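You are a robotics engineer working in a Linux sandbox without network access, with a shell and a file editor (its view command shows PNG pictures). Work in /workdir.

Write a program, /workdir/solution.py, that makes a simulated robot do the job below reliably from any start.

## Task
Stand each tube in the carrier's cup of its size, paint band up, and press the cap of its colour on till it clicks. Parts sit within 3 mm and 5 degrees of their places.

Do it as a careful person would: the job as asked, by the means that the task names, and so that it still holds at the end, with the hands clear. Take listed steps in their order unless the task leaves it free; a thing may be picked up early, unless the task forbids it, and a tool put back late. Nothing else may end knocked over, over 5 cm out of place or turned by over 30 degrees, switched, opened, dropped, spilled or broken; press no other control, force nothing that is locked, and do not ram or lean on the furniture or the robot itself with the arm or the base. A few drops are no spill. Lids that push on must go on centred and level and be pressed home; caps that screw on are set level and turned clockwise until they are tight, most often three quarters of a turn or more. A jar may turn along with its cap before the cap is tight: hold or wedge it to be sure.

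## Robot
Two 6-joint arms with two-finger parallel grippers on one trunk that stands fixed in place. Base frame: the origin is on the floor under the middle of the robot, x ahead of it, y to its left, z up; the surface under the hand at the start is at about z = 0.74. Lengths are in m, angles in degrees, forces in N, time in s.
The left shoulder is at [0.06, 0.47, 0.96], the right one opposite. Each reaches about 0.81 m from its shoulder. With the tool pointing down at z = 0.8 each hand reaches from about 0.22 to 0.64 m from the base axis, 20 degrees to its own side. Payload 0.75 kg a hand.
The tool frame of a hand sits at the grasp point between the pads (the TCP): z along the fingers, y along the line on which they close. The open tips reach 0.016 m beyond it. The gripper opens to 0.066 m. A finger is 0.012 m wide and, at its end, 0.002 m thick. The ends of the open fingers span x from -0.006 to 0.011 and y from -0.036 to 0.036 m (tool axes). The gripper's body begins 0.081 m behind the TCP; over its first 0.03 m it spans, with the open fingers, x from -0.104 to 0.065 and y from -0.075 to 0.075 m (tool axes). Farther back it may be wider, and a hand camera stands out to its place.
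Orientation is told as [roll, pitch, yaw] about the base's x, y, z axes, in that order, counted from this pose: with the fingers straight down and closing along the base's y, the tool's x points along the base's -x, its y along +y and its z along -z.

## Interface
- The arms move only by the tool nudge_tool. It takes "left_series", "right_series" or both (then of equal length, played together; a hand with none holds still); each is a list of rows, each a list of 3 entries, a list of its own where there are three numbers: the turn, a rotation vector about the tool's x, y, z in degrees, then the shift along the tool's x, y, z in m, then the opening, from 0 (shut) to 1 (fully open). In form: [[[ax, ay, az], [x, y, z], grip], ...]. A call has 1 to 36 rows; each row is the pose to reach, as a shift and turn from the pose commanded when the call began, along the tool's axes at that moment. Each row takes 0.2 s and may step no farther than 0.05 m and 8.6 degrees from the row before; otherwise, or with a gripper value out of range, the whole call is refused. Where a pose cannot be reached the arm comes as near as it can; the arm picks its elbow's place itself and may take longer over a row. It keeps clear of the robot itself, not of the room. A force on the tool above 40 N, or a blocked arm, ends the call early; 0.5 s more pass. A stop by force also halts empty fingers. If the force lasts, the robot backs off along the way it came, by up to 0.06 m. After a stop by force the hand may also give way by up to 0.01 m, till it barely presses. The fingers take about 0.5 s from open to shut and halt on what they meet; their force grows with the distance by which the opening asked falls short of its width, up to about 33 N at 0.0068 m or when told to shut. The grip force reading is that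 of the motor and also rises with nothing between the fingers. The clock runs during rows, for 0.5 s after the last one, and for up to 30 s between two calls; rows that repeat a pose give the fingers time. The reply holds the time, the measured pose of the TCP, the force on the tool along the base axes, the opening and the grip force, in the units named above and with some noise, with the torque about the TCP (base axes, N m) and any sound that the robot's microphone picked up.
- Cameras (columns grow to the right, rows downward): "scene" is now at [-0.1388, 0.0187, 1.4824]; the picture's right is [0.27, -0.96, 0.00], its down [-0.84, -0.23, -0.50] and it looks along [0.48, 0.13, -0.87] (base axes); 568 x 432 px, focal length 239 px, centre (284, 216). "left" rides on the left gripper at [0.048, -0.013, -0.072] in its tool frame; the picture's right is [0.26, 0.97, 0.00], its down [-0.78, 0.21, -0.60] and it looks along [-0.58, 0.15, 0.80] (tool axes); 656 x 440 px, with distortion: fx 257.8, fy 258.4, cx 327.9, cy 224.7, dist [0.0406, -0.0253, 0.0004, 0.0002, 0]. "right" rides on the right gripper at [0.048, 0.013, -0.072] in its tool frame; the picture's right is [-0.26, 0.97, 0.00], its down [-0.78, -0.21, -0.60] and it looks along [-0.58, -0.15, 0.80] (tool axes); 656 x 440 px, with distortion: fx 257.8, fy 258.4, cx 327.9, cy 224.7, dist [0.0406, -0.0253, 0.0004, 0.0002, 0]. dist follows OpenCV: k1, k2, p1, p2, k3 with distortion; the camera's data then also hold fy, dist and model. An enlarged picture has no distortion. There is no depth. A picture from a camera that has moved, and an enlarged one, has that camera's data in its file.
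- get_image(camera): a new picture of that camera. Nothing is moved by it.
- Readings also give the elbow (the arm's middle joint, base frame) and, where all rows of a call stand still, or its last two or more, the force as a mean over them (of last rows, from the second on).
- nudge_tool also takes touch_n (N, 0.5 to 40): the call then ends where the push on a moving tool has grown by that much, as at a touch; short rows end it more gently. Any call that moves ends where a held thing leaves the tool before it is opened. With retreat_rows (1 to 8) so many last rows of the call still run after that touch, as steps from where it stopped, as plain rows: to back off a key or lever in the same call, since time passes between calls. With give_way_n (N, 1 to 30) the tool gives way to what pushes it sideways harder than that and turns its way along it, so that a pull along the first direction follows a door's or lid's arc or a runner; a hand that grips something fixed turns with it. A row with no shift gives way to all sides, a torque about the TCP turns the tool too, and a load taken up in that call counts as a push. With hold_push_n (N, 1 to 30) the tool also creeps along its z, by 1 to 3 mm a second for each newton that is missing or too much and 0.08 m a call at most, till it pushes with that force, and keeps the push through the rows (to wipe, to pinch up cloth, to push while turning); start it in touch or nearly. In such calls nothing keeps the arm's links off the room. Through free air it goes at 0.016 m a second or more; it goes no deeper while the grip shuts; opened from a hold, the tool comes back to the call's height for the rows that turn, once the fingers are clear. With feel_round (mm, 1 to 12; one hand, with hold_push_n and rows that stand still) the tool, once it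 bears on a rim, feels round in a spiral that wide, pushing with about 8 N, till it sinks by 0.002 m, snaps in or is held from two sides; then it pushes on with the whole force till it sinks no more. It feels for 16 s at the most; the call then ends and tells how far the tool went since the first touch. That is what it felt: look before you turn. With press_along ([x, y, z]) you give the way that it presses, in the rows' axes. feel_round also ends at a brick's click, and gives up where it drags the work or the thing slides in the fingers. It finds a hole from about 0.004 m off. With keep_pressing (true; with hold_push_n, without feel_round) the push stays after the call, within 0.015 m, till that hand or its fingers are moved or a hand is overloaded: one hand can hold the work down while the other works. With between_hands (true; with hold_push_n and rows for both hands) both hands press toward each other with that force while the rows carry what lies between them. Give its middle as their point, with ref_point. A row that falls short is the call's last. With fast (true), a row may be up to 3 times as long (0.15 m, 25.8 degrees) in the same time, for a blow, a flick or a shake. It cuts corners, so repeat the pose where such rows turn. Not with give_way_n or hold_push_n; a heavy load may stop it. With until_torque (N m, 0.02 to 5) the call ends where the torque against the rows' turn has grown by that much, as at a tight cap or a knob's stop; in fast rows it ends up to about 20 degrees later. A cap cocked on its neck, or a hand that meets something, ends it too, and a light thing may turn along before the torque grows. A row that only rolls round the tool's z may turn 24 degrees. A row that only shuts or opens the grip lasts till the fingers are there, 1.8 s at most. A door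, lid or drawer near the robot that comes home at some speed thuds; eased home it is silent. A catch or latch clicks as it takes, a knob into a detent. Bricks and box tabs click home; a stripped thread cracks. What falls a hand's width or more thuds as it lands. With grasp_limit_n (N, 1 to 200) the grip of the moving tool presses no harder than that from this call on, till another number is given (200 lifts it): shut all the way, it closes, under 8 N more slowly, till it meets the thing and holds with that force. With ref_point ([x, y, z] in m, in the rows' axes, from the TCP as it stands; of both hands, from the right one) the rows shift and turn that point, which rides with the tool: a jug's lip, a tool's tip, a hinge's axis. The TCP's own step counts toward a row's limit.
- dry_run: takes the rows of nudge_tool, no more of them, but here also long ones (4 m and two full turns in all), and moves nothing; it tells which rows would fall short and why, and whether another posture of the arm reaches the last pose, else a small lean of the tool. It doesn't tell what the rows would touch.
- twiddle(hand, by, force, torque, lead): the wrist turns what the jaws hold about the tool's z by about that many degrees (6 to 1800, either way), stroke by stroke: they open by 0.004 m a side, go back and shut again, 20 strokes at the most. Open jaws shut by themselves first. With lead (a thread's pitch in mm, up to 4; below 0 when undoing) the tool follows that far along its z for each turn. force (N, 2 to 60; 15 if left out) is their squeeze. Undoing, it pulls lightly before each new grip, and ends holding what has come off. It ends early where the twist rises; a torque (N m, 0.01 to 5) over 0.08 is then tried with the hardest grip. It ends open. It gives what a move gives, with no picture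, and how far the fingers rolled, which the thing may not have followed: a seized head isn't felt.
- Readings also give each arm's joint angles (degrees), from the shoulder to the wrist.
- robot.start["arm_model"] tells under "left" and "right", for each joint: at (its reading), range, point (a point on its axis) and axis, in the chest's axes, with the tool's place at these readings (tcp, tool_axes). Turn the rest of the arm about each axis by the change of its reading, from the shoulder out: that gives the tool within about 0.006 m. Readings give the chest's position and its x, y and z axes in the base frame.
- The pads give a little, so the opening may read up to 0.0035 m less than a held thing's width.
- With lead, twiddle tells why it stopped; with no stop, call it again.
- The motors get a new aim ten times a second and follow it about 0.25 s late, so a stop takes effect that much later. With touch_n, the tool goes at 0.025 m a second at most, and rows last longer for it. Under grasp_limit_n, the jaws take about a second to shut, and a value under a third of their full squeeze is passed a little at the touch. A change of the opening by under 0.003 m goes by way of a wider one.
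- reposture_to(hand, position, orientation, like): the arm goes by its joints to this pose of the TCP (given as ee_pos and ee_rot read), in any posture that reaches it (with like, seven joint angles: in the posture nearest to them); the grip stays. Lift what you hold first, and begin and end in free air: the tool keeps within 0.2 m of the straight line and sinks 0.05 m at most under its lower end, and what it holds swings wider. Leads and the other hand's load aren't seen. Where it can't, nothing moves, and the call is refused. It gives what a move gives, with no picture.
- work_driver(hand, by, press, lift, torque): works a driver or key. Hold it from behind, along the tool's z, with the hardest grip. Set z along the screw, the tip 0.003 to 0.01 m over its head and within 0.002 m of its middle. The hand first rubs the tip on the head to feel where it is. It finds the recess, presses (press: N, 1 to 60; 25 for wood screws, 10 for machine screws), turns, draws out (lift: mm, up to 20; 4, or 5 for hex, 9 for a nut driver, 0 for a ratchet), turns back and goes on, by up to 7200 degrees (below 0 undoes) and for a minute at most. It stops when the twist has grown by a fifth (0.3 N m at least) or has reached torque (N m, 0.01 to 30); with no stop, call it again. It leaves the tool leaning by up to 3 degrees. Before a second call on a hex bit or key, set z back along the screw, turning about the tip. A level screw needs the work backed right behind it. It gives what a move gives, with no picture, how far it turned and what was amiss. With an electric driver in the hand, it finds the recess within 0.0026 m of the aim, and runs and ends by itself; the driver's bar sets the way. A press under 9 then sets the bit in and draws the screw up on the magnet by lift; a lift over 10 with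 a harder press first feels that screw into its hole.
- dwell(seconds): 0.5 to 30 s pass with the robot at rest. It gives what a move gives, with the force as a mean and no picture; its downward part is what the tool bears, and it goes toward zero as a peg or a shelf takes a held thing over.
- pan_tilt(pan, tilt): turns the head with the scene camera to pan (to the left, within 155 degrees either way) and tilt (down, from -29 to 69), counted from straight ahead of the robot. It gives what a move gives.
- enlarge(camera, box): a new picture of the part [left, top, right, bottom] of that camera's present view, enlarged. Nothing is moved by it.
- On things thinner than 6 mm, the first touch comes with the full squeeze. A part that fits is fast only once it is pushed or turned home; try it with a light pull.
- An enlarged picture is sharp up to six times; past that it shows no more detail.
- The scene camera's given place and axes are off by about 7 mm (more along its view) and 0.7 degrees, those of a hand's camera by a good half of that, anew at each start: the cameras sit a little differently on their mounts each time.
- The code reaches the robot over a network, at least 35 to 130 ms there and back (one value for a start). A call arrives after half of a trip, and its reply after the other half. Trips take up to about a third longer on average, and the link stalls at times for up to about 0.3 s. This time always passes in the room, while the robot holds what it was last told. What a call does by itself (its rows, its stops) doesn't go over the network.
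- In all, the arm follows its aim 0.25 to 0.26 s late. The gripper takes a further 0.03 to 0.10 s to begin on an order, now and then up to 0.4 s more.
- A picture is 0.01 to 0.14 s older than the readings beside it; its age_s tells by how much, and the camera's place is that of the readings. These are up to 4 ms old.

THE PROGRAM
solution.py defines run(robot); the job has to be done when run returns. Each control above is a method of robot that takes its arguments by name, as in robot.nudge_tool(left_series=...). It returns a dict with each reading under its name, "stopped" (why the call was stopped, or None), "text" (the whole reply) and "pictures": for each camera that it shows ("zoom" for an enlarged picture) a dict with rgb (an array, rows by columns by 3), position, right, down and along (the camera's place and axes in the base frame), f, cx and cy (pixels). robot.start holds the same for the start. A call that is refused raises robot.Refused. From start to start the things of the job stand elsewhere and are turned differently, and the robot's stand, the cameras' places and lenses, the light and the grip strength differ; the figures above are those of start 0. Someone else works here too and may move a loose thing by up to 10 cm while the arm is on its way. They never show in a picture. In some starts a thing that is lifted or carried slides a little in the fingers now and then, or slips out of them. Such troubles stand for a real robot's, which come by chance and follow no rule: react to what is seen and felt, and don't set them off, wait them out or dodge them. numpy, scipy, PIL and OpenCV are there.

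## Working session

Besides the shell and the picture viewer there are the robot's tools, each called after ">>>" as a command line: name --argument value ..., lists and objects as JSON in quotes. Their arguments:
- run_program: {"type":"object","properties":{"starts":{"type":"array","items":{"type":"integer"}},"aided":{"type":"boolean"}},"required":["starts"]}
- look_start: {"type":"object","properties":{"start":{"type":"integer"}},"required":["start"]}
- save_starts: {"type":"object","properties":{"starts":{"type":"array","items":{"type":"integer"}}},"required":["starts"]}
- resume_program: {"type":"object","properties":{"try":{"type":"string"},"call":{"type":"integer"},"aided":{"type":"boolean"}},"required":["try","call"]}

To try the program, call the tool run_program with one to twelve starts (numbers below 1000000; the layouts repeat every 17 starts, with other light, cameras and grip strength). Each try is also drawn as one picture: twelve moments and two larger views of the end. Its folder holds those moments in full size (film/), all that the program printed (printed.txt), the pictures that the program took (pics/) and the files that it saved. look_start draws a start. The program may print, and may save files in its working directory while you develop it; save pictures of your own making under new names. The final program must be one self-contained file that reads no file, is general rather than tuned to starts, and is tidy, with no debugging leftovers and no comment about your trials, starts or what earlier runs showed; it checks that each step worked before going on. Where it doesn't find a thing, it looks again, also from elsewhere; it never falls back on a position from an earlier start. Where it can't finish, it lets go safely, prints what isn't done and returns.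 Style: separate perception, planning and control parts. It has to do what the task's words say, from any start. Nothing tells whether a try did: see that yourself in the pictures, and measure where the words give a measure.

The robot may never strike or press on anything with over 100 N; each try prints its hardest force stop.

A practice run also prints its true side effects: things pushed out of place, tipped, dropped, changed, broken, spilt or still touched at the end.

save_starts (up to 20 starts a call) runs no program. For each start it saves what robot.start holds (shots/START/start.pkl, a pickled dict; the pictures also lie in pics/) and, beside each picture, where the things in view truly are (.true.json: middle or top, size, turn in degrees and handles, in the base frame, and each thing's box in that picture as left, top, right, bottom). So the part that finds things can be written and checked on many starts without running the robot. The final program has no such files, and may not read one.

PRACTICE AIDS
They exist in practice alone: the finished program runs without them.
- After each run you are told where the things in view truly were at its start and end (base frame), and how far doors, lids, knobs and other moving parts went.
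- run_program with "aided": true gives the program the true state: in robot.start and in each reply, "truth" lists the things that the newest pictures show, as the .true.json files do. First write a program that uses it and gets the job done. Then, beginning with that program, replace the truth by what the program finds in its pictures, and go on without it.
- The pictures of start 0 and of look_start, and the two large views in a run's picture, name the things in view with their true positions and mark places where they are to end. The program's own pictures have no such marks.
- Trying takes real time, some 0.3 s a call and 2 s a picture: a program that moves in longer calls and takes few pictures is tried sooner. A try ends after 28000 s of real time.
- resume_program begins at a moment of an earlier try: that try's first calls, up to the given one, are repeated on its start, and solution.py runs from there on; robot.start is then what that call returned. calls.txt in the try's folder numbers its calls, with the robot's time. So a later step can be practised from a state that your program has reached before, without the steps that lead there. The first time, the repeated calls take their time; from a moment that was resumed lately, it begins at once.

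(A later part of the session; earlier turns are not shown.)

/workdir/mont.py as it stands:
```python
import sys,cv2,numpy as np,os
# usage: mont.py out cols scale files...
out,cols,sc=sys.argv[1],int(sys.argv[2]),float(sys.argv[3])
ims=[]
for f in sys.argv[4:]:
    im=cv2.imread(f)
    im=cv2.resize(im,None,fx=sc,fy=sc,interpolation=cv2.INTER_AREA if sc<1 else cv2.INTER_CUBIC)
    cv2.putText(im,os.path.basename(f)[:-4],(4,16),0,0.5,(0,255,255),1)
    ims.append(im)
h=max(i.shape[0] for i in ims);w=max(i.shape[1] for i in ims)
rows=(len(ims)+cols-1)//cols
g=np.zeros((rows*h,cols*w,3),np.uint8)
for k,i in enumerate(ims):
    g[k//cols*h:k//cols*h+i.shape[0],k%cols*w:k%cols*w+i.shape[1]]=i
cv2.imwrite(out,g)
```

```bash
cd /workdir/runs/013_start0; cat out.txt; ls ov
```

```text
0 [0s cpu 1] survey
   search carrier True [398.9   57.68 740.01] err [ 1.9  -2.01  0.01] tilt 0/0.1
     12 scene carrier found n 368 share 0.98 sur 1.5 innov [-0.36  0.01 -0.01] err [ 4.98 -1.7   0.02] tilt 0/0.1
   search yellow cap True [ 337.73 -131.53  750.49] err [ 2.73 -2.53  0.49] tilt 0/0.0
     13 scene yellow cap found n 60 share 0.77 sur 0.2 innov [ 0.15 -0.08 -0.09] err [ 2.65 -2.56  0.48] tilt 0/0.1
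   search red cap True [ 386.48 -332.22  750.48] err [ 3.48 -4.22  0.48] tilt 0/0.0
     15 scene red cap found n 67 share 0.88 sur 0.3 innov [ 0.31 -0.2  -0.44] err [ 3.7  -4.47  0.46] tilt 0/0.0
   search blue cap True [285.65 -57.51 750.49] err [ 2.65 -3.51  0.49] tilt 0/0.0
     12 scene blue cap found n 76 share 0.96 sur 0.1 innov [ 0.05  0.01 -0.09] err [ 2.61 -3.52  0.48] tilt 0/0.0
   search green cap True [540.04 -70.05 750.49] err [ 7.04 -3.05  0.49] tilt 0/0.0
     12 scene green cap found n 83 share 0.96 sur 0.2 innov [ 0.1   0.03 -0.13] err [ 7.17 -3.08  0.49] tilt 0/0.1
   search yellow tube True [362.41 403.86 742.05] err [ 22.41  11.86 -23.95] tilt 90/88.5
     18 scene yellow tube found n 188 share 0.78 sur 0.5 innov [-0.44 -0.37  0.66] err [ 21.99  11.42 -23.15] tilt 90/88.4
   search red tube True [339.49 263.18 766.72] err [-0.51 -0.82 -3.28] tilt 90/90.0
     16 scene red tube found n 204 share 0.72 sur 0.3 innov [-0.03  0.    0.1 ] err [-0.73 -0.95 -2.87] tilt 90/90.1
   search blue tube False  
   search green tube False  
     27 scene carrier found n 368 share 0.92 sur 1.7 innov [0.7  0.43 0.57] err [ 5.39 -1.71  0.12] tilt 0/0.1
     28 scene yellow cap found n 60 share 0.77 sur 1.2 innov [-0.21 -0.15 -0.09] err [ 2.67 -2.33  0.48] tilt 0/0.1
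     29 scene red cap found n 67 share 0.63 sur 1.5 innov [ 0.57 -0.44 -1.83] err [ 2.27 -4.27  0.44] tilt 0/0.0
     27 scene blue cap found n 76 share 0.97 sur 0.7 innov [ 0.    0.14 -0.1 ] err [ 2.94 -2.97  0.47] tilt 0/0.0
     27 scene green cap found n 83 share 0.95 sur 0.4 innov [ 0.11  0.06 -0.16] err [ 7.04 -4.03  0.48] tilt 0/0.1
     30 scene yellow tube found n 188 share 0.76 sur 3.3 innov [-1.23 -1.24  3.26] err [ 25.69   9.59 -20.25] tilt 90/87.8
     31 scene red tube found n 204 share 0.72 sur 1.1 innov [ 0.55  0.4  -0.77] err [ 4.09 -0.91 -3.54] tilt 90/90.2
   search blue tube True [350.12 455.89 772.55] err [10.12 -0.11 -0.45] tilt 90/89.7
     30 scene blue tube found n 220 share 0.73 sur 0.2 innov [ 0.04  0.09 -0.13] err [10.15 -0.05 -0.52] tilt 90/89.7
   search green tube False  
     38 scene carrier found n 369 share 0.94 sur 2.2 innov [ 0.43 -0.1  -0.1 ] err [ 5.92 -2.33  0.13] tilt 0/0.2
     39 scene yellow cap found n 60 share 0.72 sur 0.4 innov [ 0.29 -0.14 -0.16] err [ 2.77 -2.85  0.48] tilt 0/0.1
     40 scene red cap found n 67 share 0.70 sur 0.3 innov [ 0.66 -0.32 -0.38] err [ 1.98 -4.51  0.45] tilt 0/0.0
     38 scene blue cap found n 76 share 0.95 sur 1.0 innov [ 0.25 -0.05 -0.11] err [ 3.3  -2.76  0.45] tilt 0/0.0
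     38 scene green cap found n 83 share 0.99 sur 0.8 innov [0.17 0.03 0.01] err [ 6.36 -3.65  0.46] tilt 0/0.2
     41 scene yellow tube found n 188 share 0.76 sur 2.0 innov [-1.01 -0.48  0.83] err [ 23.14   9.6  -18.66] tilt 90/87.5
     42 scene red tube found n 204 share 0.68 sur 1.6 innov [ 1.15  0.51 -1.9 ] err [ 3.64  0.29 -4.55] tilt 90/90.2
     43 scene blue tube found n 220 share 0.73 sur 3.4 innov [ 2.35  2.02 -4.3 ] err [11.02  2.79 -4.15] tilt 90/89.4
   search green tube False  
45 [34s cpu 10] note_rack
45 [34s cpu 10] calibrate left
   left off [0. 0. 0. 0. 0. 0.] sd [0.7 0.8 0.8 1.5 1.5 2.5] flex [0. 0. 0. 0. 0. 0.]
      mount [0. 0. 0. 0. 0. 0.] sd [4.  4.  4.  0.4 0.4 0.4]
   right off [0. 0. 0. 0. 0. 0.] sd [0.7 0.8 0.8 1.5 1.5 2.5] flex [0. 0. 0. 0. 0. 0.]
      mount [0. 0. 0. 0. 0. 0.] sd [4.  4.  4.  0.4 0.4 0.4]
45 [34s cpu 10] calibrate right
   left off [0. 0. 0. 0. 0. 0.] sd [0.7 0.8 0.8 1.5 1.5 2.5] flex [0. 0. 0. 0. 0. 0.]
      mount [0. 0. 0. 0. 0. 0.] sd [4.  4.  4.  0.4 0.4 0.4]
   right off [0. 0. 0. 0. 0. 0.] sd [0.7 0.8 0.8 1.5 1.5 2.5] flex [0. 0. 0. 0. 0. 0.]
      mount [0. 0. 0. 0. 0. 0.] sd [4.  4.  4.  0.4 0.4 0.4]
end 45 calls 34 s
   left off [0. 0. 0. 0. 0. 0.] sd [0.7 0.8 0.8 1.5 1.5 2.5] flex [0. 0. 0. 0. 0. 0.]
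      mount [0. 0. 0. 0. 0. 0.] sd [4.  4.  4.  0.4 0.4 0.4]
   right off [0. 0. 0. 0. 0. 0.] sd [0.7 0.8 0.8 1.5 1.5 2.5] flex [0. 0. 0. 0. 0. 0.]
      mount [0. 0. 0. 0. 0. 0.] sd [4.  4.  4.  0.4 0.4 0.4]
012_scene.jpg
013_scene.jpg
015_scene.jpg
016_scene.jpg
018_scene.jpg
027_scene.jpg
028_scene.jpg
029_scene.jpg
030_scene.jpg
031_scene.jpg
038_scene.jpg
039_scene.jpg
040_scene.jpg
041_scene.jpg
042_scene.jpg
043_scene.jpg
```

```bash
cd /workdir/runs/013_start0; python3 ../../mont.py ../../v/m.png 2 1.6 ov/012_scene.jpg ov/013_scene.jpg ov/015_scene.jpg ov/016_scene.jpg ov/030_scene.jpg pics/011_zoom.png
```

```text
[ WARN:0@0.044] global loadsave.cpp:275 findDecoder imread_('pics/011_zoom.png'): can't open/read file: check file path/integrity
Traceback (most recent call last):
  File "/workdir/runs/013_start0/../../mont.py", line 7, in <module>
    im=cv2.resize(im,None,fx=sc,fy=sc,interpolation=cv2.INTER_AREA if sc<1 else cv2.INTER_CUBIC)
cv2.error: OpenCV(4.12.0) /io/opencv/modules/imgproc/src/resize.cpp:4208: error: (-215:Assertion failed) !ssize.empty() in function 'resize'
```

View /workdir/v/m.png

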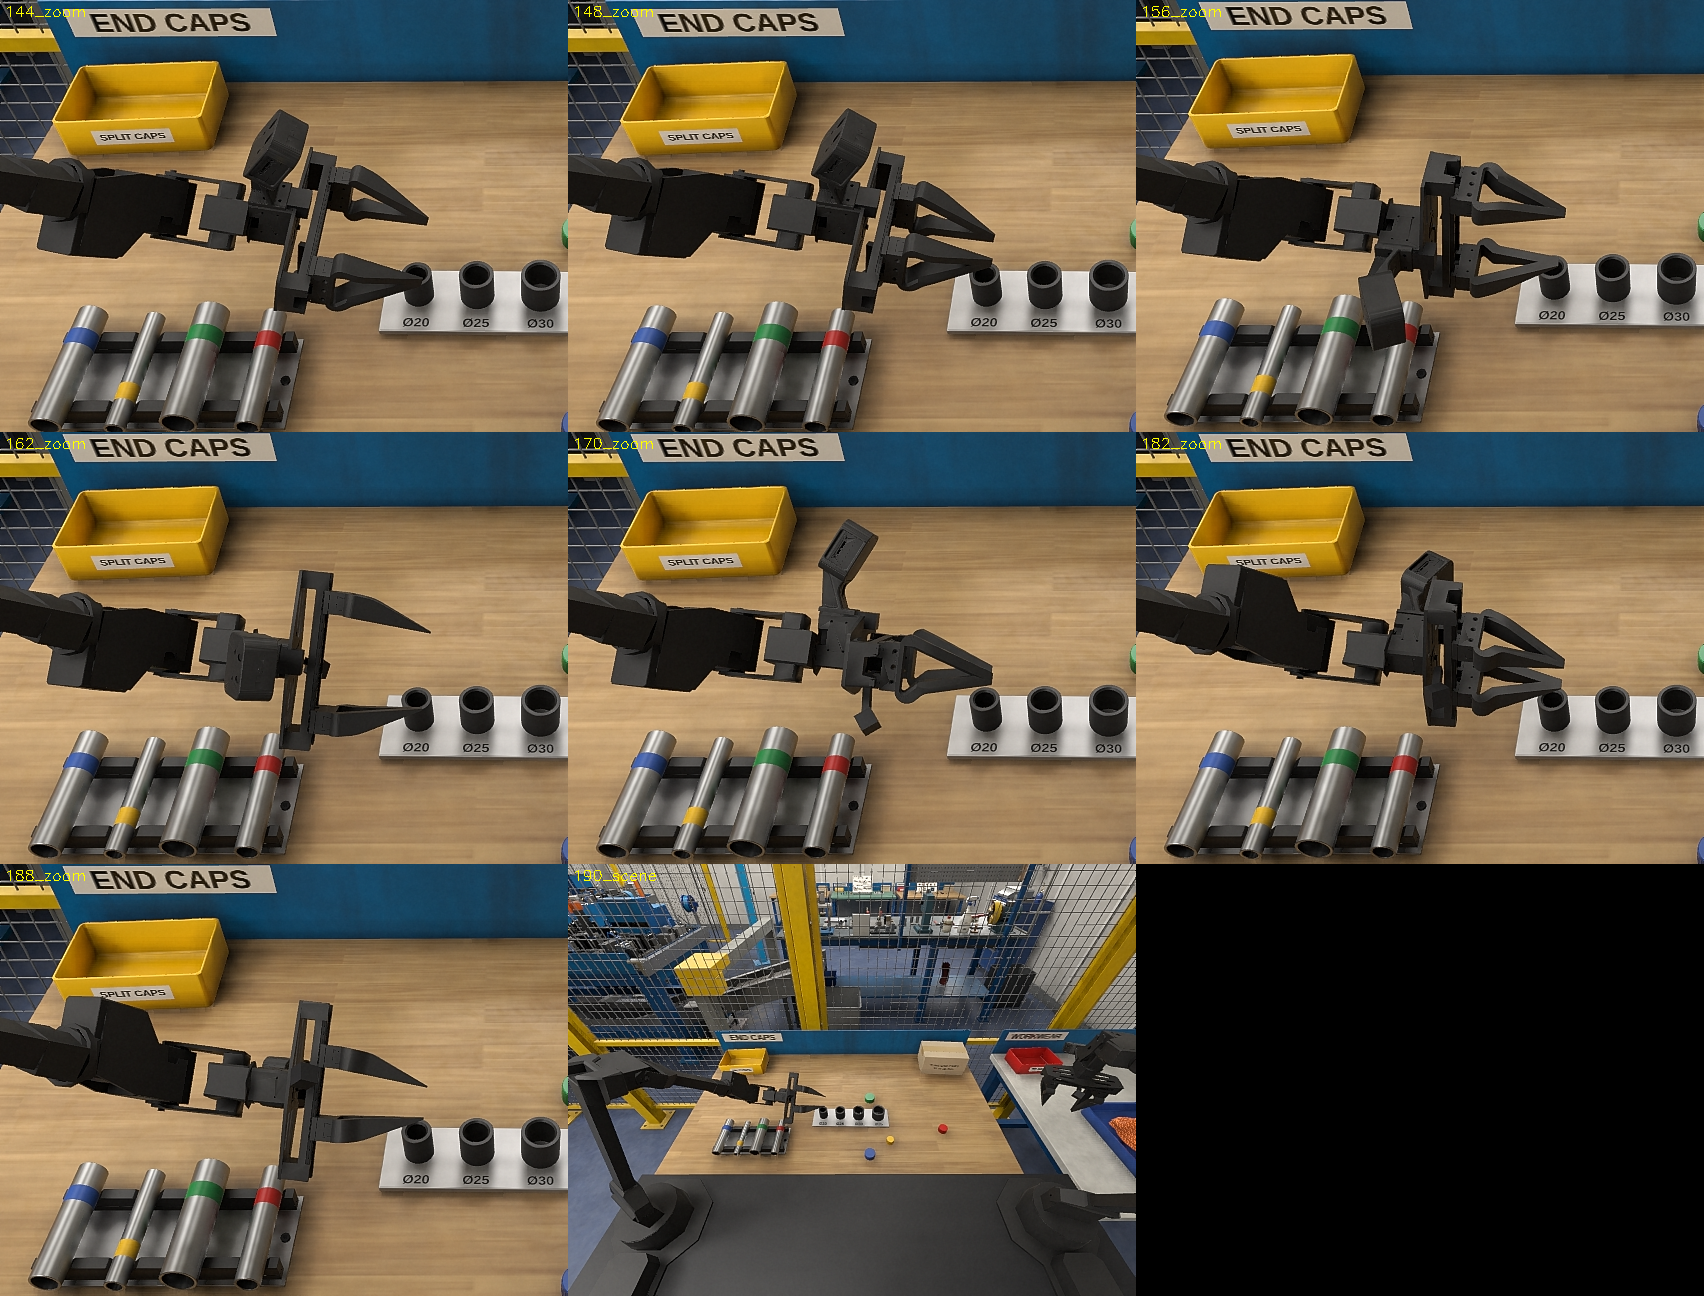

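```bash
cd /workdir/runs/013_start0; ls pics | grep png | tr '\n' ' '; python3 ../../mont.py ../../v/m.png 2 1.6 ov/012_scene.jpg ov/013_scene.jpg ov/015_scene.jpg ov/016_scene.jpg ov/030_scene.jpg ov/018_scene.jpg
```

```text
000_left.png 000_right.png 000_scene.png 012_scene.png 013_zoom.png 014_zoom.png 015_zoom.png 016_zoom.png 017_zoom.png 018_zoom.png 019_zoom.png 020_zoom.png 021_zoom.png 022_zoom.png 024_zoom.png 025_zoom.png 028_scene.png 029_zoom.png 030_zoom.png 031_zoom.png 032_zoom.png 033_zoom.png 034_zoom.png 035_zoom.png 036_zoom.png 040_scene.png 041_zoom.png 042_zoom.png 043_zoom.png 044_zoom.png 045_zoom.png 046_zoom.png 047_zoom.png 048_zoom.png 049_zoom.png 
```

View /workdir/v/m.png

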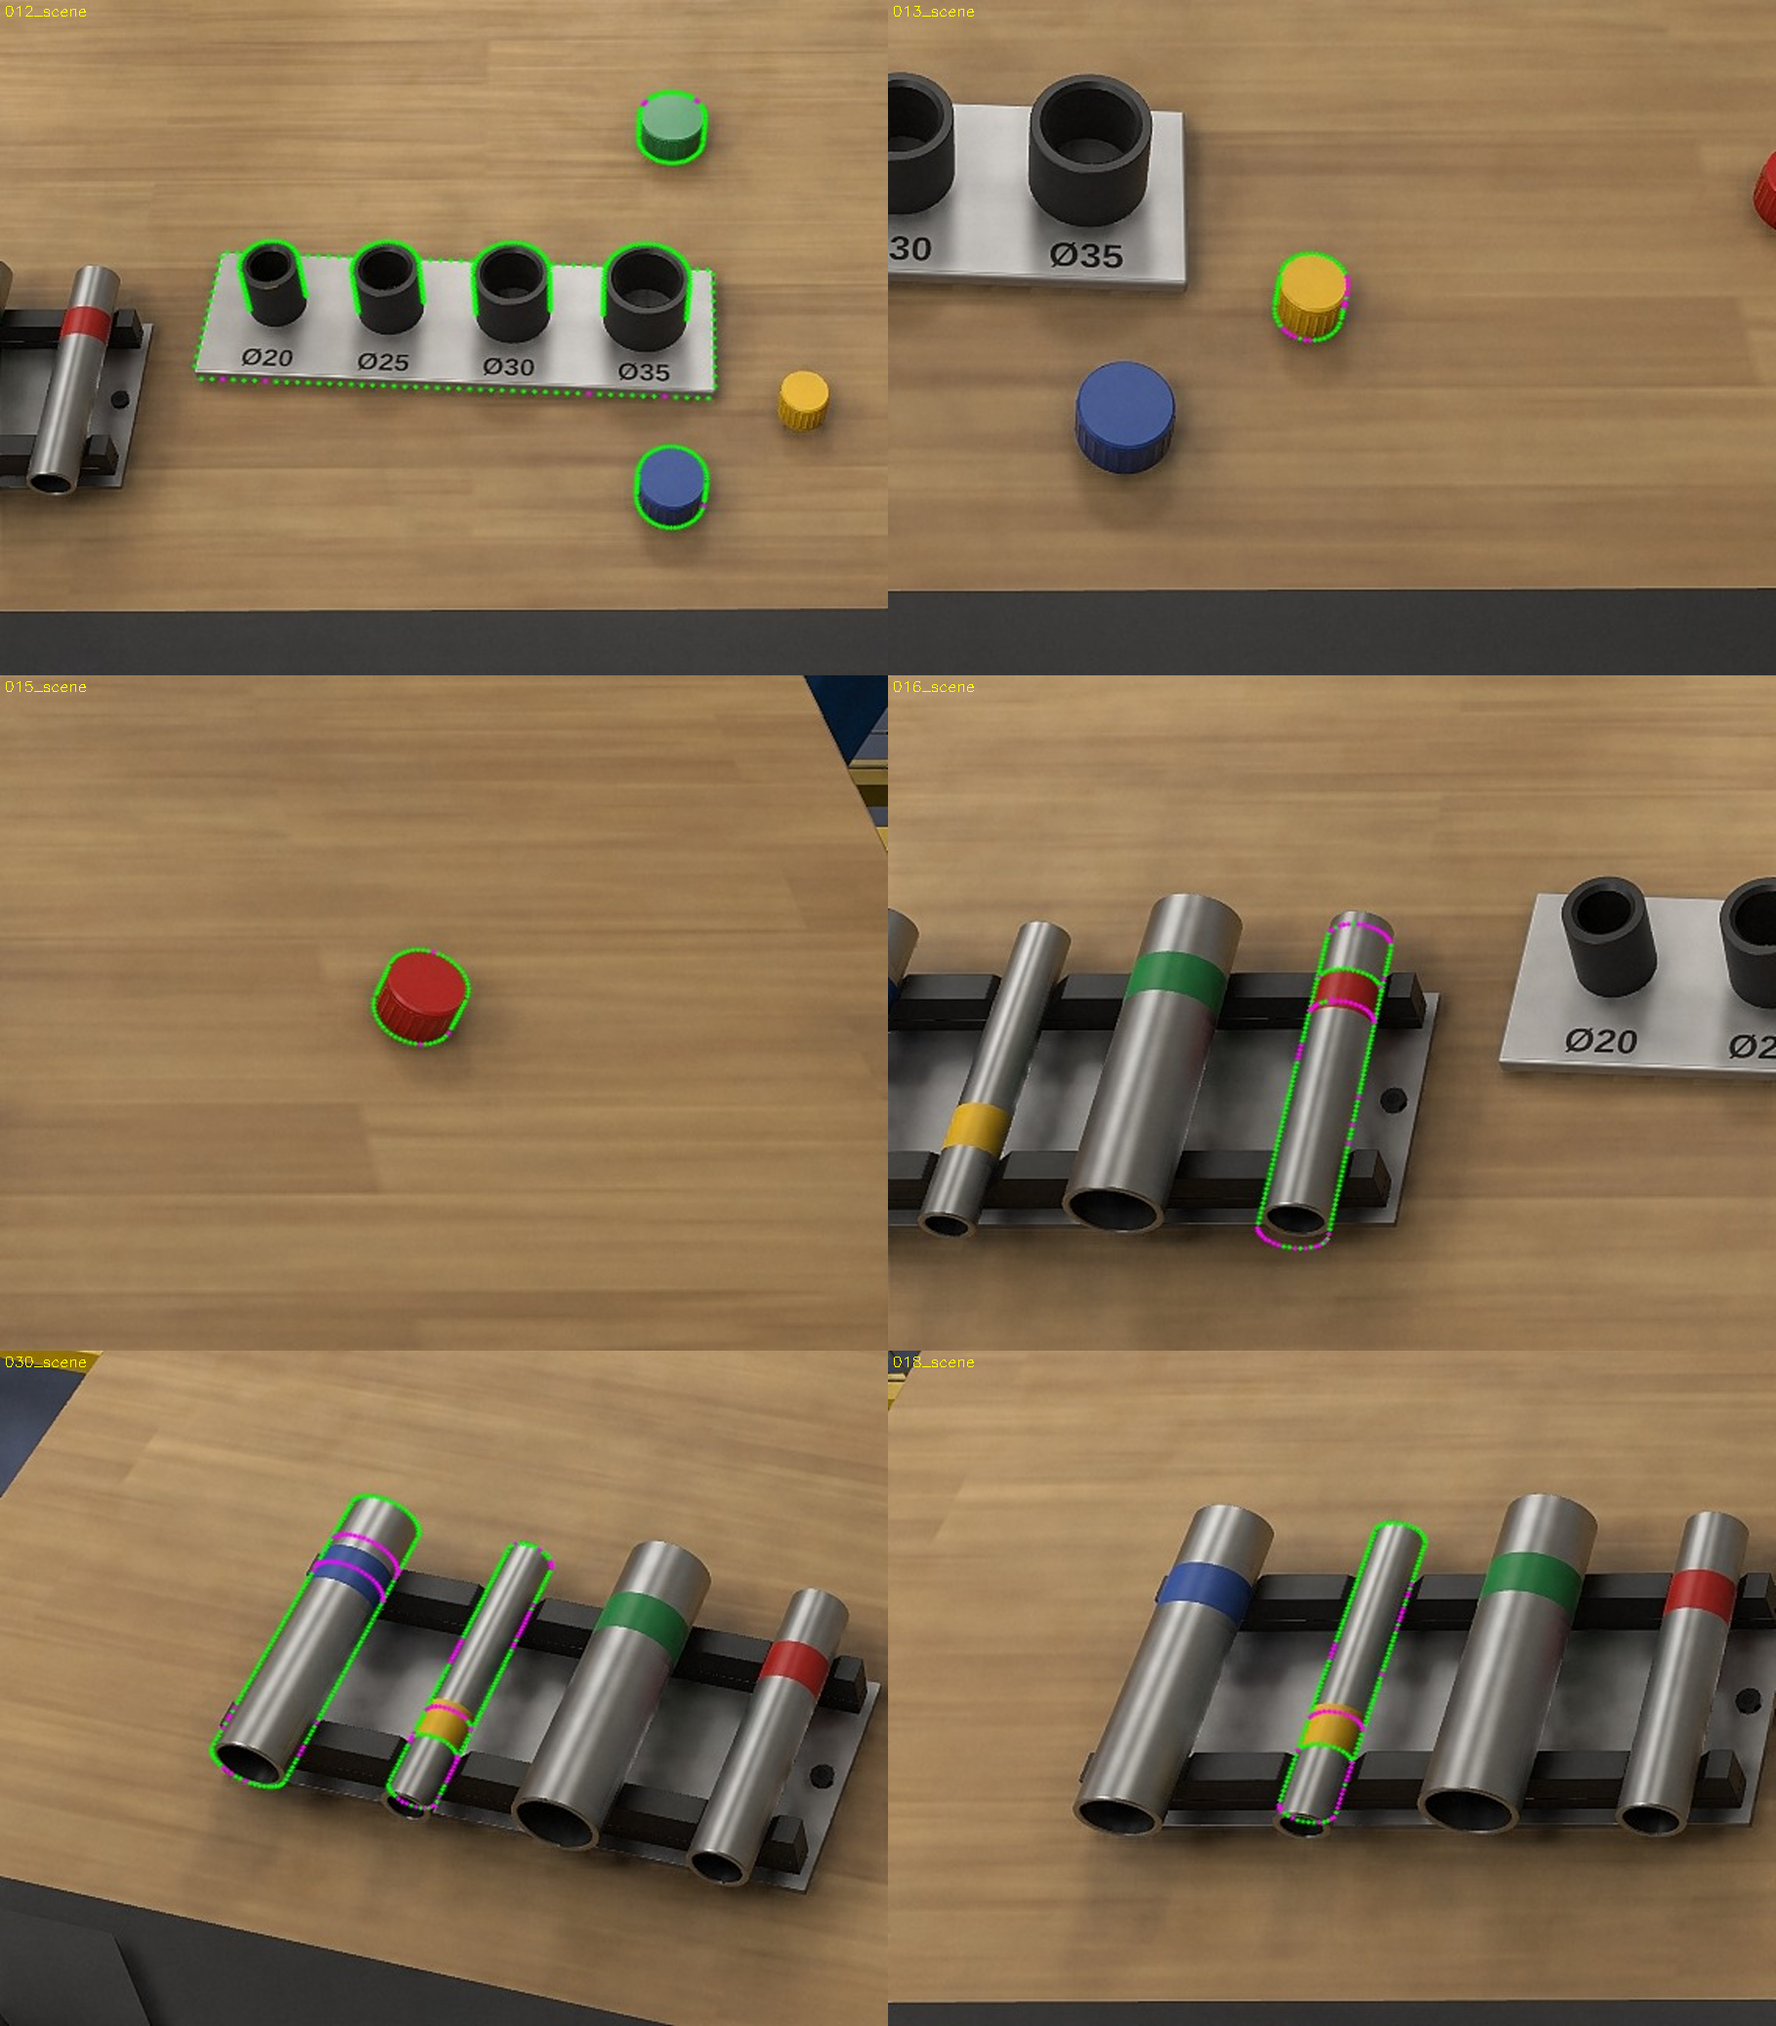

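```bash
cd /workdir/dev; wc -l src/*.py *.py; cat src/a_base.py
```

```text
   423 src/a_base.py
   170 src/b_belief.py
   169 src/c_vision.py
   231 src/d_eyes.py
   329 src/e_plan.py
   134 src/f_control.py
    65 src/g_job.py
    19 an7.py
     9 build.py
  1521 core.py
   115 dbg.py
     0 dbg2.py
    26 e2.py
    19 e3.py
    42 e4.py
    48 e5.py
    31 e6.py
    17 e7.py
    33 e8.py
    31 e9.py
    67 exp_common.py
    85 exp_fine.py
    55 fit0.py
    77 kin.py
    30 t1.py
    40 t2.py
    12 t3.py
    22 t4.py
    18 t5.py
    25 t6.py
    44 vis0.py
  3907 total
"""Stand four banded tubes in the carrier's cups and press their caps on.

Perception keeps one estimate of the parts, the cameras and the arms' own
errors, and corrects it by fitting the parts' outlines to the pictures.
Planning picks hands, grips, postures and paths on that estimate.  Control
moves the soft arms in small, corrected steps.  The job ties them together,
checks every step and starts afresh from a new look when one fails.

Lengths are in metres and angles in radians; poses are 4 x 4 matrices.
"""
import itertools
from collections import namedtuple

import cv2
import numpy as np
from scipy.spatial.transform import Rotation

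SIDES = ("left", "right")
OTHER = {"left": "right", "right": "left"}
TABLE = 0.74
FULL_OPENING = 0.066
DEG = np.pi / 180
UP = np.array([0.0, 0.0, 1.0])
FINGERS_DOWN = np.diag([-1.0, 1.0, -1.0])


class Setback(Exception):
    """A step did not work out; the job looks again and plans anew."""


# --------------------------------------------------------------------------
# Geometry
# --------------------------------------------------------------------------

def length(vectors):
    return np.sqrt(np.sum(np.square(vectors), axis=-1))


def unit(vectors):
    return vectors / np.maximum(length(vectors), 1e-12)[..., None]


def rotation(*vector):
    return cv2.Rodrigues(np.array(vector, float))[0]


def pose_of(position=(0, 0, 0), axes=None):
    pose = np.eye(4)
    pose[:3, 3] = position
    if axes is not None:
        pose[:3, :3] = axes
    return pose


def inverse(pose):
    return pose_of(-pose[:3, 3] @ pose[:3, :3], pose[:3, :3].T)


def carry(pose, points):
    return np.asarray(points) @ pose[:3, :3].T + pose[:3, 3]


def shifted(pose, shift):
    return pose_of(pose[:3, 3] + shift, pose[:3, :3])


def spun(pose, angle):
    """The pose turned about its own z."""
    return pose @ pose_of(axes=rotation(0, 0, angle))


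def from_twist(twist):
    return pose_of(twist[:3], rotation(*twist[3:]))


def to_twist(pose):
    turn = Rotation.from_matrix(pose[:3, :3]).as_rotvec()
    return np.r_[pose[:3, 3], turn]


def adjoint(pose):
    """Takes a twist from the pose's frame to its parent's."""
    matrix = np.zeros((6, 6))
    matrix[:3, :3] = matrix[3:, 3:] = pose[:3, :3]
    matrix[:3, 3:] = np.cross(pose[:3, 3], pose[:3, :3].T).T
    return matrix


def righted(pose, axis=UP):
    """The pose turned the shortest way until its z lies along the axis."""
    normal = np.cross(pose[:3, 2], axis)
    angle = np.arctan2(length(normal), pose[:3, 2] @ axis)
    about = unit(normal) if length(normal) > 1e-9 else pose[:3, 0]
    return pose_of(pose[:3, 3], rotation(*about * angle) @ pose[:3, :3])


def lean_of(pose):
    return np.arccos(np.clip(pose[2, 2], -1, 1))


def lying(position, heading):
    """A pose whose z lies level along the heading and whose x points down."""
    return pose_of(position, rotation(0, 0, heading) @ rotation(0, np.pi / 2, 0))


def tool_axes(heading, lean):
    """The fingers lean from straight down toward the heading."""
    return rotation(0, 0, heading) @ rotation(0, -lean, 0) @ FINGERS_DOWN


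def rod(start, end, start_radius, end_radius):
    """A chain of balls, as rows of x, y, z and radius."""
    start, end = np.r_[start, start_radius], np.r_[end, end_radius]
    count = length((end - start)[:3]) / ((start_radius + end_radius) / 2)
    return np.linspace(start, end, int(count) + 2)


def carry_balls(pose, balls):
    return np.c_[carry(pose, balls[:, :3]), balls[:, 3]]


def ball_gap(balls, others):
    apart = length(balls[:, None, :3] - others[None, :, :3])
    return np.min(apart - balls[:, 3:] - others[:, 3])


def balls_hide(balls, eye, points, beyond=False):
    """Which sight lines run into a ball (also behind the point, if asked)."""
    centres = balls[:, :3] - eye
    outside = length(centres) > balls[:, 3] + 0.01
    centres, radii = centres[outside], balls[outside, 3]
    along = unit(points - eye) @ centres.T
    limit = np.inf if beyond else length(points - eye)[:, None]
    miss = np.sum(centres ** 2, axis=1) - along ** 2
    return np.any((miss < radii ** 2) & (along > 0) & (along < limit), axis=1)


class Cylinders:
    """Solid cylinders, given as rows of centre, axis, half length, radius."""

    def __init__(self, rows):
        rows = np.reshape(rows, (-1, 8))
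        self.centres, self.axes = rows[:, :3], rows[:, 3:6]
        self.halves, self.radii = rows[:, 6], rows[:, 7]

    def gap(self, balls):
        offsets = balls[:, None, :3] - self.centres
        along = np.sum(offsets * self.axes, axis=-1)
        across = np.sqrt(np.abs(np.sum(offsets ** 2, axis=-1) - along ** 2))
        outside = np.hypot(np.maximum(np.abs(along) - self.halves, 0),
                           np.maximum(across - self.radii, 0))
        return np.min(outside - balls[:, 3:], initial=1.0)

    def hide(self, eye, points, grow, beyond=False):
        """Which sight lines run into a cylinder grown by so much."""
        rays, start = points - eye, eye - self.centres
        ray_z = rays @ self.axes.T + 1e-12
        start_z = np.sum(start * self.axes, axis=1)
        a = np.sum(rays ** 2, axis=1)[:, None] - ray_z ** 2 + 1e-12
        b = rays @ start.T - ray_z * start_z
        c = np.sum(start ** 2, axis=1) - start_z ** 2 - (self.radii + grow) ** 2
        root = np.sqrt(np.maximum(b * b - a * c, 0))
        ends = [(sign * (self.halves + grow) - start_z) / ray_z for sign in (1, -1)]
        enter = np.maximum(np.maximum((-b - root) / a, np.minimum(*ends)), 0)
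        leave = np.minimum((-b + root) / a, np.maximum(*ends))
        return np.any(enter < (leave if beyond else np.minimum(leave, 1)), axis=1)


# --------------------------------------------------------------------------
# Models of the parts and of the arms
# --------------------------------------------------------------------------

# How the logarithm of red, green and blue rises on entering a surface.  Bare
# steel mirrors its surroundings, so that any change counts as its edge.
TINTS = {
    "yellow": (0.5, 0.5, -1.0),
    "red": (1.0, -0.75, -0.25),
    "blue": (-0.75, -0.25, 1.0),
    "green": (-1.0, 1.0, 0.0),
    "black": (-0.33, -0.33, -0.33),
    "grey": (-1.0, 0.0, 1.0),
    "steel": (0.0, 0.0, 0.0),
}
TUBE_RADII = {"yellow": 0.010, "red": 0.0125, "blue": 0.015, "green": 0.0175}
EDGE_STEP = 0.002


def edge_rows(points, tangents, outwards, tint):
    """An outline is rows of a point, its tangent, the way out and the tint."""
    return np.hstack(np.broadcast_arrays(points, tangents, outwards, TINTS[tint]))


def straight_edge(start, end, outward, tint, step=EDGE_STEP):
    start, end = np.array(start), np.array(end)
    count = max(int(length(end - start) / step), 1)
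    points = start + np.outer((np.arange(count) + 0.5) / count, end - start)
    return edge_rows(points, unit(end - start), outward, tint)


def round_edge(height, radius, middle, half_angle, tint, outward=None):
    count = max(int(2 * half_angle * radius / EDGE_STEP), 3)
    angles = middle + np.linspace(-half_angle, half_angle, count + 2)[1:-1]
    radial = np.c_[np.cos(angles), np.sin(angles), np.zeros(count)]
    return edge_rows(radius * radial + height * UP, np.cross(UP, radial),
                     radial if outward is None else outward, tint)


def facing(eye, radius):
    """Middle and half angle of the side of a cylinder that the eye sees."""
    ratio = min(radius / max(length(eye[:2]), 1e-9), 0.99)
    return np.arctan2(eye[1], eye[0]), np.arccos(ratio)


def flanks(eye, radius, low, high, tint):
    middle, half_angle = facing(eye, radius)
    edges = []
    for angle in (middle - half_angle, middle + half_angle):
        radial = np.array([np.cos(angle), np.sin(angle), 0])
        edges.append(straight_edge(radius * radial + low * UP,
                                   radius * radial + high * UP, radial, tint))
    return edges


def end_edge(eye, radius, height, way, tint):
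    """The outline at the end of a cylinder that faces up (way 1) or down."""
    middle, half_angle = facing(eye, radius)
    if (eye[2] - height) * way > 0:
        return round_edge(height, radius, middle + np.pi, np.pi - half_angle, tint)
    return round_edge(height, radius, middle, half_angle, tint, way * UP)


def silhouette(eye, radius, low, high, tint):
    return flanks(eye, radius, low, high, tint) + [
        end_edge(eye, radius, low, -1, tint), end_edge(eye, radius, high, 1, tint)]


class RoundPart:
    """A tube or a cap; its frame is at its middle, with z toward its top."""

    def __init__(self, name, colour, radius, mass):
        self.name, self.colour, self.radius, self.mass = name, colour, radius, mass

    def cylinders(self, pose):
        return [np.r_[pose[:3, 3], pose[:3, 2], self.half, self.radius]]

    def balls(self):
        end = max(self.half - self.radius / 2, 0) * UP
        return rod(-end, end, 1.1 * self.radius, 1.1 * self.radius)


class Tube(RoundPart):
    half = 0.065
    band = (0.028, 0.043)
    wall = 0.002

    def __init__(self, colour):
        radius = TUBE_RADII[colour]
        super().__init__(colour + " tube", colour, radius, 12 * radius)

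    def outline(self, eye):
        low, high = self.band
        middle, half_angle = facing(eye, self.radius)
        edges = flanks(eye, self.radius, -self.half, low, "steel")
        edges += flanks(eye, self.radius, low, high, self.colour)
        edges += flanks(eye, self.radius, high, self.half, "steel")
        for way, height in ((-1, low), (1, high)):
            edges.append(round_edge(height, self.radius, middle, half_angle,
                                    self.colour, way * UP))
            edges.append(end_edge(eye, self.radius, way * self.half, way, "steel"))
        return np.vstack(edges)


class Cap(RoundPart):
    half = 0.0105
    depth = 0.0175

    def __init__(self, colour):
        super().__init__(colour + " cap", colour, TUBE_RADII[colour] + 0.003, 0.01)

    def outline(self, eye):
        return np.vstack(silhouette(eye, self.radius, -self.half, self.half, self.colour))


class Carrier:
    """Its frame lies on the table under the row of cups, x along the row."""

    name = "carrier"
    cups = {"yellow": -0.1055, "red": -0.040, "blue": 0.0303, "green": 0.1057}
    wall, floor, rim = 0.0063, 0.008, 0.045
    corners = np.array([[-0.145, -0.048, 0.0075], [0.145, -0.048, 0.0075],
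                        [0.145, 0.036, 0.0075], [-0.145, 0.036, 0.0075]])

    def cup(self, colour, height):
        return pose_of((self.cups[colour], 0, height))

    def cylinders(self, pose):
        return [np.r_[carry(pose, (x, 0, self.rim / 2)), pose[:3, 2], self.rim / 2,
                      TUBE_RADII[colour] + self.wall] for colour, x in self.cups.items()]

    def outline(self, eye):
        edges = []
        for colour, x in self.cups.items():
            cup = np.vstack(silhouette(eye - (x, 0, 0), TUBE_RADII[colour] + self.wall,
                                       self.floor, self.rim, "black"))
            cup[:, 0] += x
            edges.append(cup)
        for start, end in zip(self.corners, np.roll(self.corners, -1, axis=0)):
            outward = np.cross(unit(end - start), UP)
            drop = start[2] * UP * (outward @ (eye - start) > 0)
            edges.append(straight_edge(start - drop, end - drop, outward, "grey", 0.006))
        return np.vstack(edges)


PAD_X = 0.0025
FINGER = np.vstack(
    [rod((PAD_X + spread * 0.002, 0.002, 0.013), (0.005 + spread * 0.019, 0.012, -0.05),
         0.003, 0.011) for spread in (-1, 0, 1)]
    + [rod((x, 0.012, -0.06), (x, 0.012, -0.07), 0.013, 0.013) for x in (-0.008, 0.014)])
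PALM = np.vstack([
    rod((0, -0.062, -0.093), (0, 0.062, -0.093), 0.022, 0.022),
    rod((0, 0, -0.115), (0, 0, -0.2), 0.03, 0.036),
    rod((-0.03, 0, -0.116), (-0.06, 0, -0.116), 0.018, 0.018),
    rod((-0.07, 0, -0.113), (-0.088, 0, -0.106), 0.026, 0.026)])


class Chain:
    """Kinematics and shape of one arm, from the robot's own model of it."""

    def __init__(self, side, start):
        model = start["arm_model"][side]
        points = np.array(model["point"])
        self.sign = 1 if side == "left" else -1
        self.shoulder = points[1] + start["chest position"]
        upper = points[3] - points[1]
        self.upper, self.fore = length(upper), length(points[5] - points[3])
        self.hand = length(model["tcp"] - points[5])
        self.crank = np.arccos(upper[2] / self.upper) - model["at"][1] * DEG
        self.low, self.high = np.delete(model["range"], 2, axis=0).T * DEG
        tool = read_pose(start, side)
        self.camera = inverse(tool) @ picture_pose(start["pictures"][side])
        housing = self.camera[:3, 3] - 0.013 * self.camera[:3, 2]
        stalk = rod(housing, housing * (0.5, 1, 1), 0.013, 0.008)
        self.body = np.vstack([PALM, stalk])

    def links(self, q):
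        """The tool's pose, and each joint's axis and a point on it."""
        base = rotation(0, 0, -self.sign * q[0])
        rise = q[1] + self.crank
        elbow = self.shoulder + self.upper * base @ (np.sin(rise), 0, np.cos(rise))
        fore = base @ rotation(0, q[1] + q[2], 0)
        wrist = elbow + self.fore * fore[:, 2]
        hand = fore @ rotation(0, 0, -self.sign * q[3]) @ rotation(0, q[4], 0)
        tool = pose_of(wrist + self.hand * hand[:, 2],
                       hand @ rotation(0, 0, -self.sign * q[5]))
        axes = np.array([-self.sign * UP, base[:, 1], base[:, 1], -self.sign * fore[:, 2],
                         hand[:, 1], -self.sign * hand[:, 2]])
        return tool, axes, np.array([self.shoulder] * 2 + [elbow] + [wrist] * 3)

    def pose(self, q):
        return self.links(q)[0]

    def jacobian(self, q):
        """Twists about the base's origin, one column for each joint."""
        _, axes, points = self.links(q)
        return np.hstack([np.cross(points, axes), axes]).T

    def torques(self, q, load):
        """The pull of gravity on each joint, in N m."""
        tool, axes, points = self.links(q)
        shoulder, elbow, wrist, tip = points[1], points[2], points[3], tool[:3, 3]
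        weights = ((2, 0.8, (shoulder + 2 * elbow) / 3), (3, 0.75, (elbow + wrist) / 2),
                   (6, 0.75, (wrist + tip) / 2), (6, load, tip))
        torques = np.zeros(6)
        for joints, mass, centre in weights:
            levers = np.sum(np.cross(UP, centre - points) * axes, axis=1)
            torques[:joints] += 9.81 * mass * levers[:joints]
        return torques

    def postures(self, pose):
        """The joint angles that give the pose, whatever the joints' ranges."""
        wrist = pose[:3, 3] - self.hand * pose[:3, 2] - self.shoulder
        reach = length(wrist)
        if not 0.1 < reach < self.upper + self.fore:
            return []
        upper, fore = self.upper, self.fore
        swing = np.arctan2(wrist[1], wrist[0])
        lift = (np.arccos(wrist[2] / reach) - self.crank
                - np.arccos((upper ** 2 + reach ** 2 - fore ** 2) / (2 * upper * reach)))
        bend = self.crank + np.arccos((reach ** 2 - upper ** 2 - fore ** 2) / (2 * upper * fore))
        rest = (rotation(0, 0, swing) @ rotation(0, lift + bend, 0)).T @ pose[:3, :3]
        return [np.array([-self.sign * swing, lift, bend,
                          -self.sign * np.arctan2(way * rest[1, 2], way * rest[0, 2]),
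                          way * np.arccos(np.clip(rest[2, 2], -1, 1)),
                          -self.sign * np.arctan2(way * rest[2, 1], -way * rest[2, 0])])
                for way in (1, -1)]

    def margin(self, q):
        return min(np.min(q - self.low), np.min(self.high - q))

    def balls(self, q, opening):
        """The fingers, and the rest of the hand and the arm, as balls."""
        tool, _, points = self.links(q)
        shoulder, elbow, wrist = points[1:4]
        finger = FINGER + (0, opening / 2, 0, 0)
        fingers = carry_balls(tool, np.vstack([finger, finger * (1, -1, 1, 1)]))
        forearm = unit(elbow - wrist)
        return fingers, np.vstack([
            carry_balls(tool, self.body),
            rod(wrist + 0.03 * forearm, wrist + 0.09 * forearm, 0.042, 0.05),
            rod(wrist + 0.13 * forearm, elbow, 0.033, 0.04),
            rod(elbow, shoulder, 0.05, 0.06)])


def read_pose(reply, side):
    turn = Rotation.from_euler("xyz", reply[side + "_ee_rot"], degrees=True)
    return pose_of(reply[side + "_ee_pos"], turn.as_matrix() @ FINGERS_DOWN)


def picture_pose(picture):
    axes = np.array([picture["right"], picture["down"], picture["along"]]).T
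    return pose_of(picture["position"], Rotation.from_matrix(axes).as_matrix())
```

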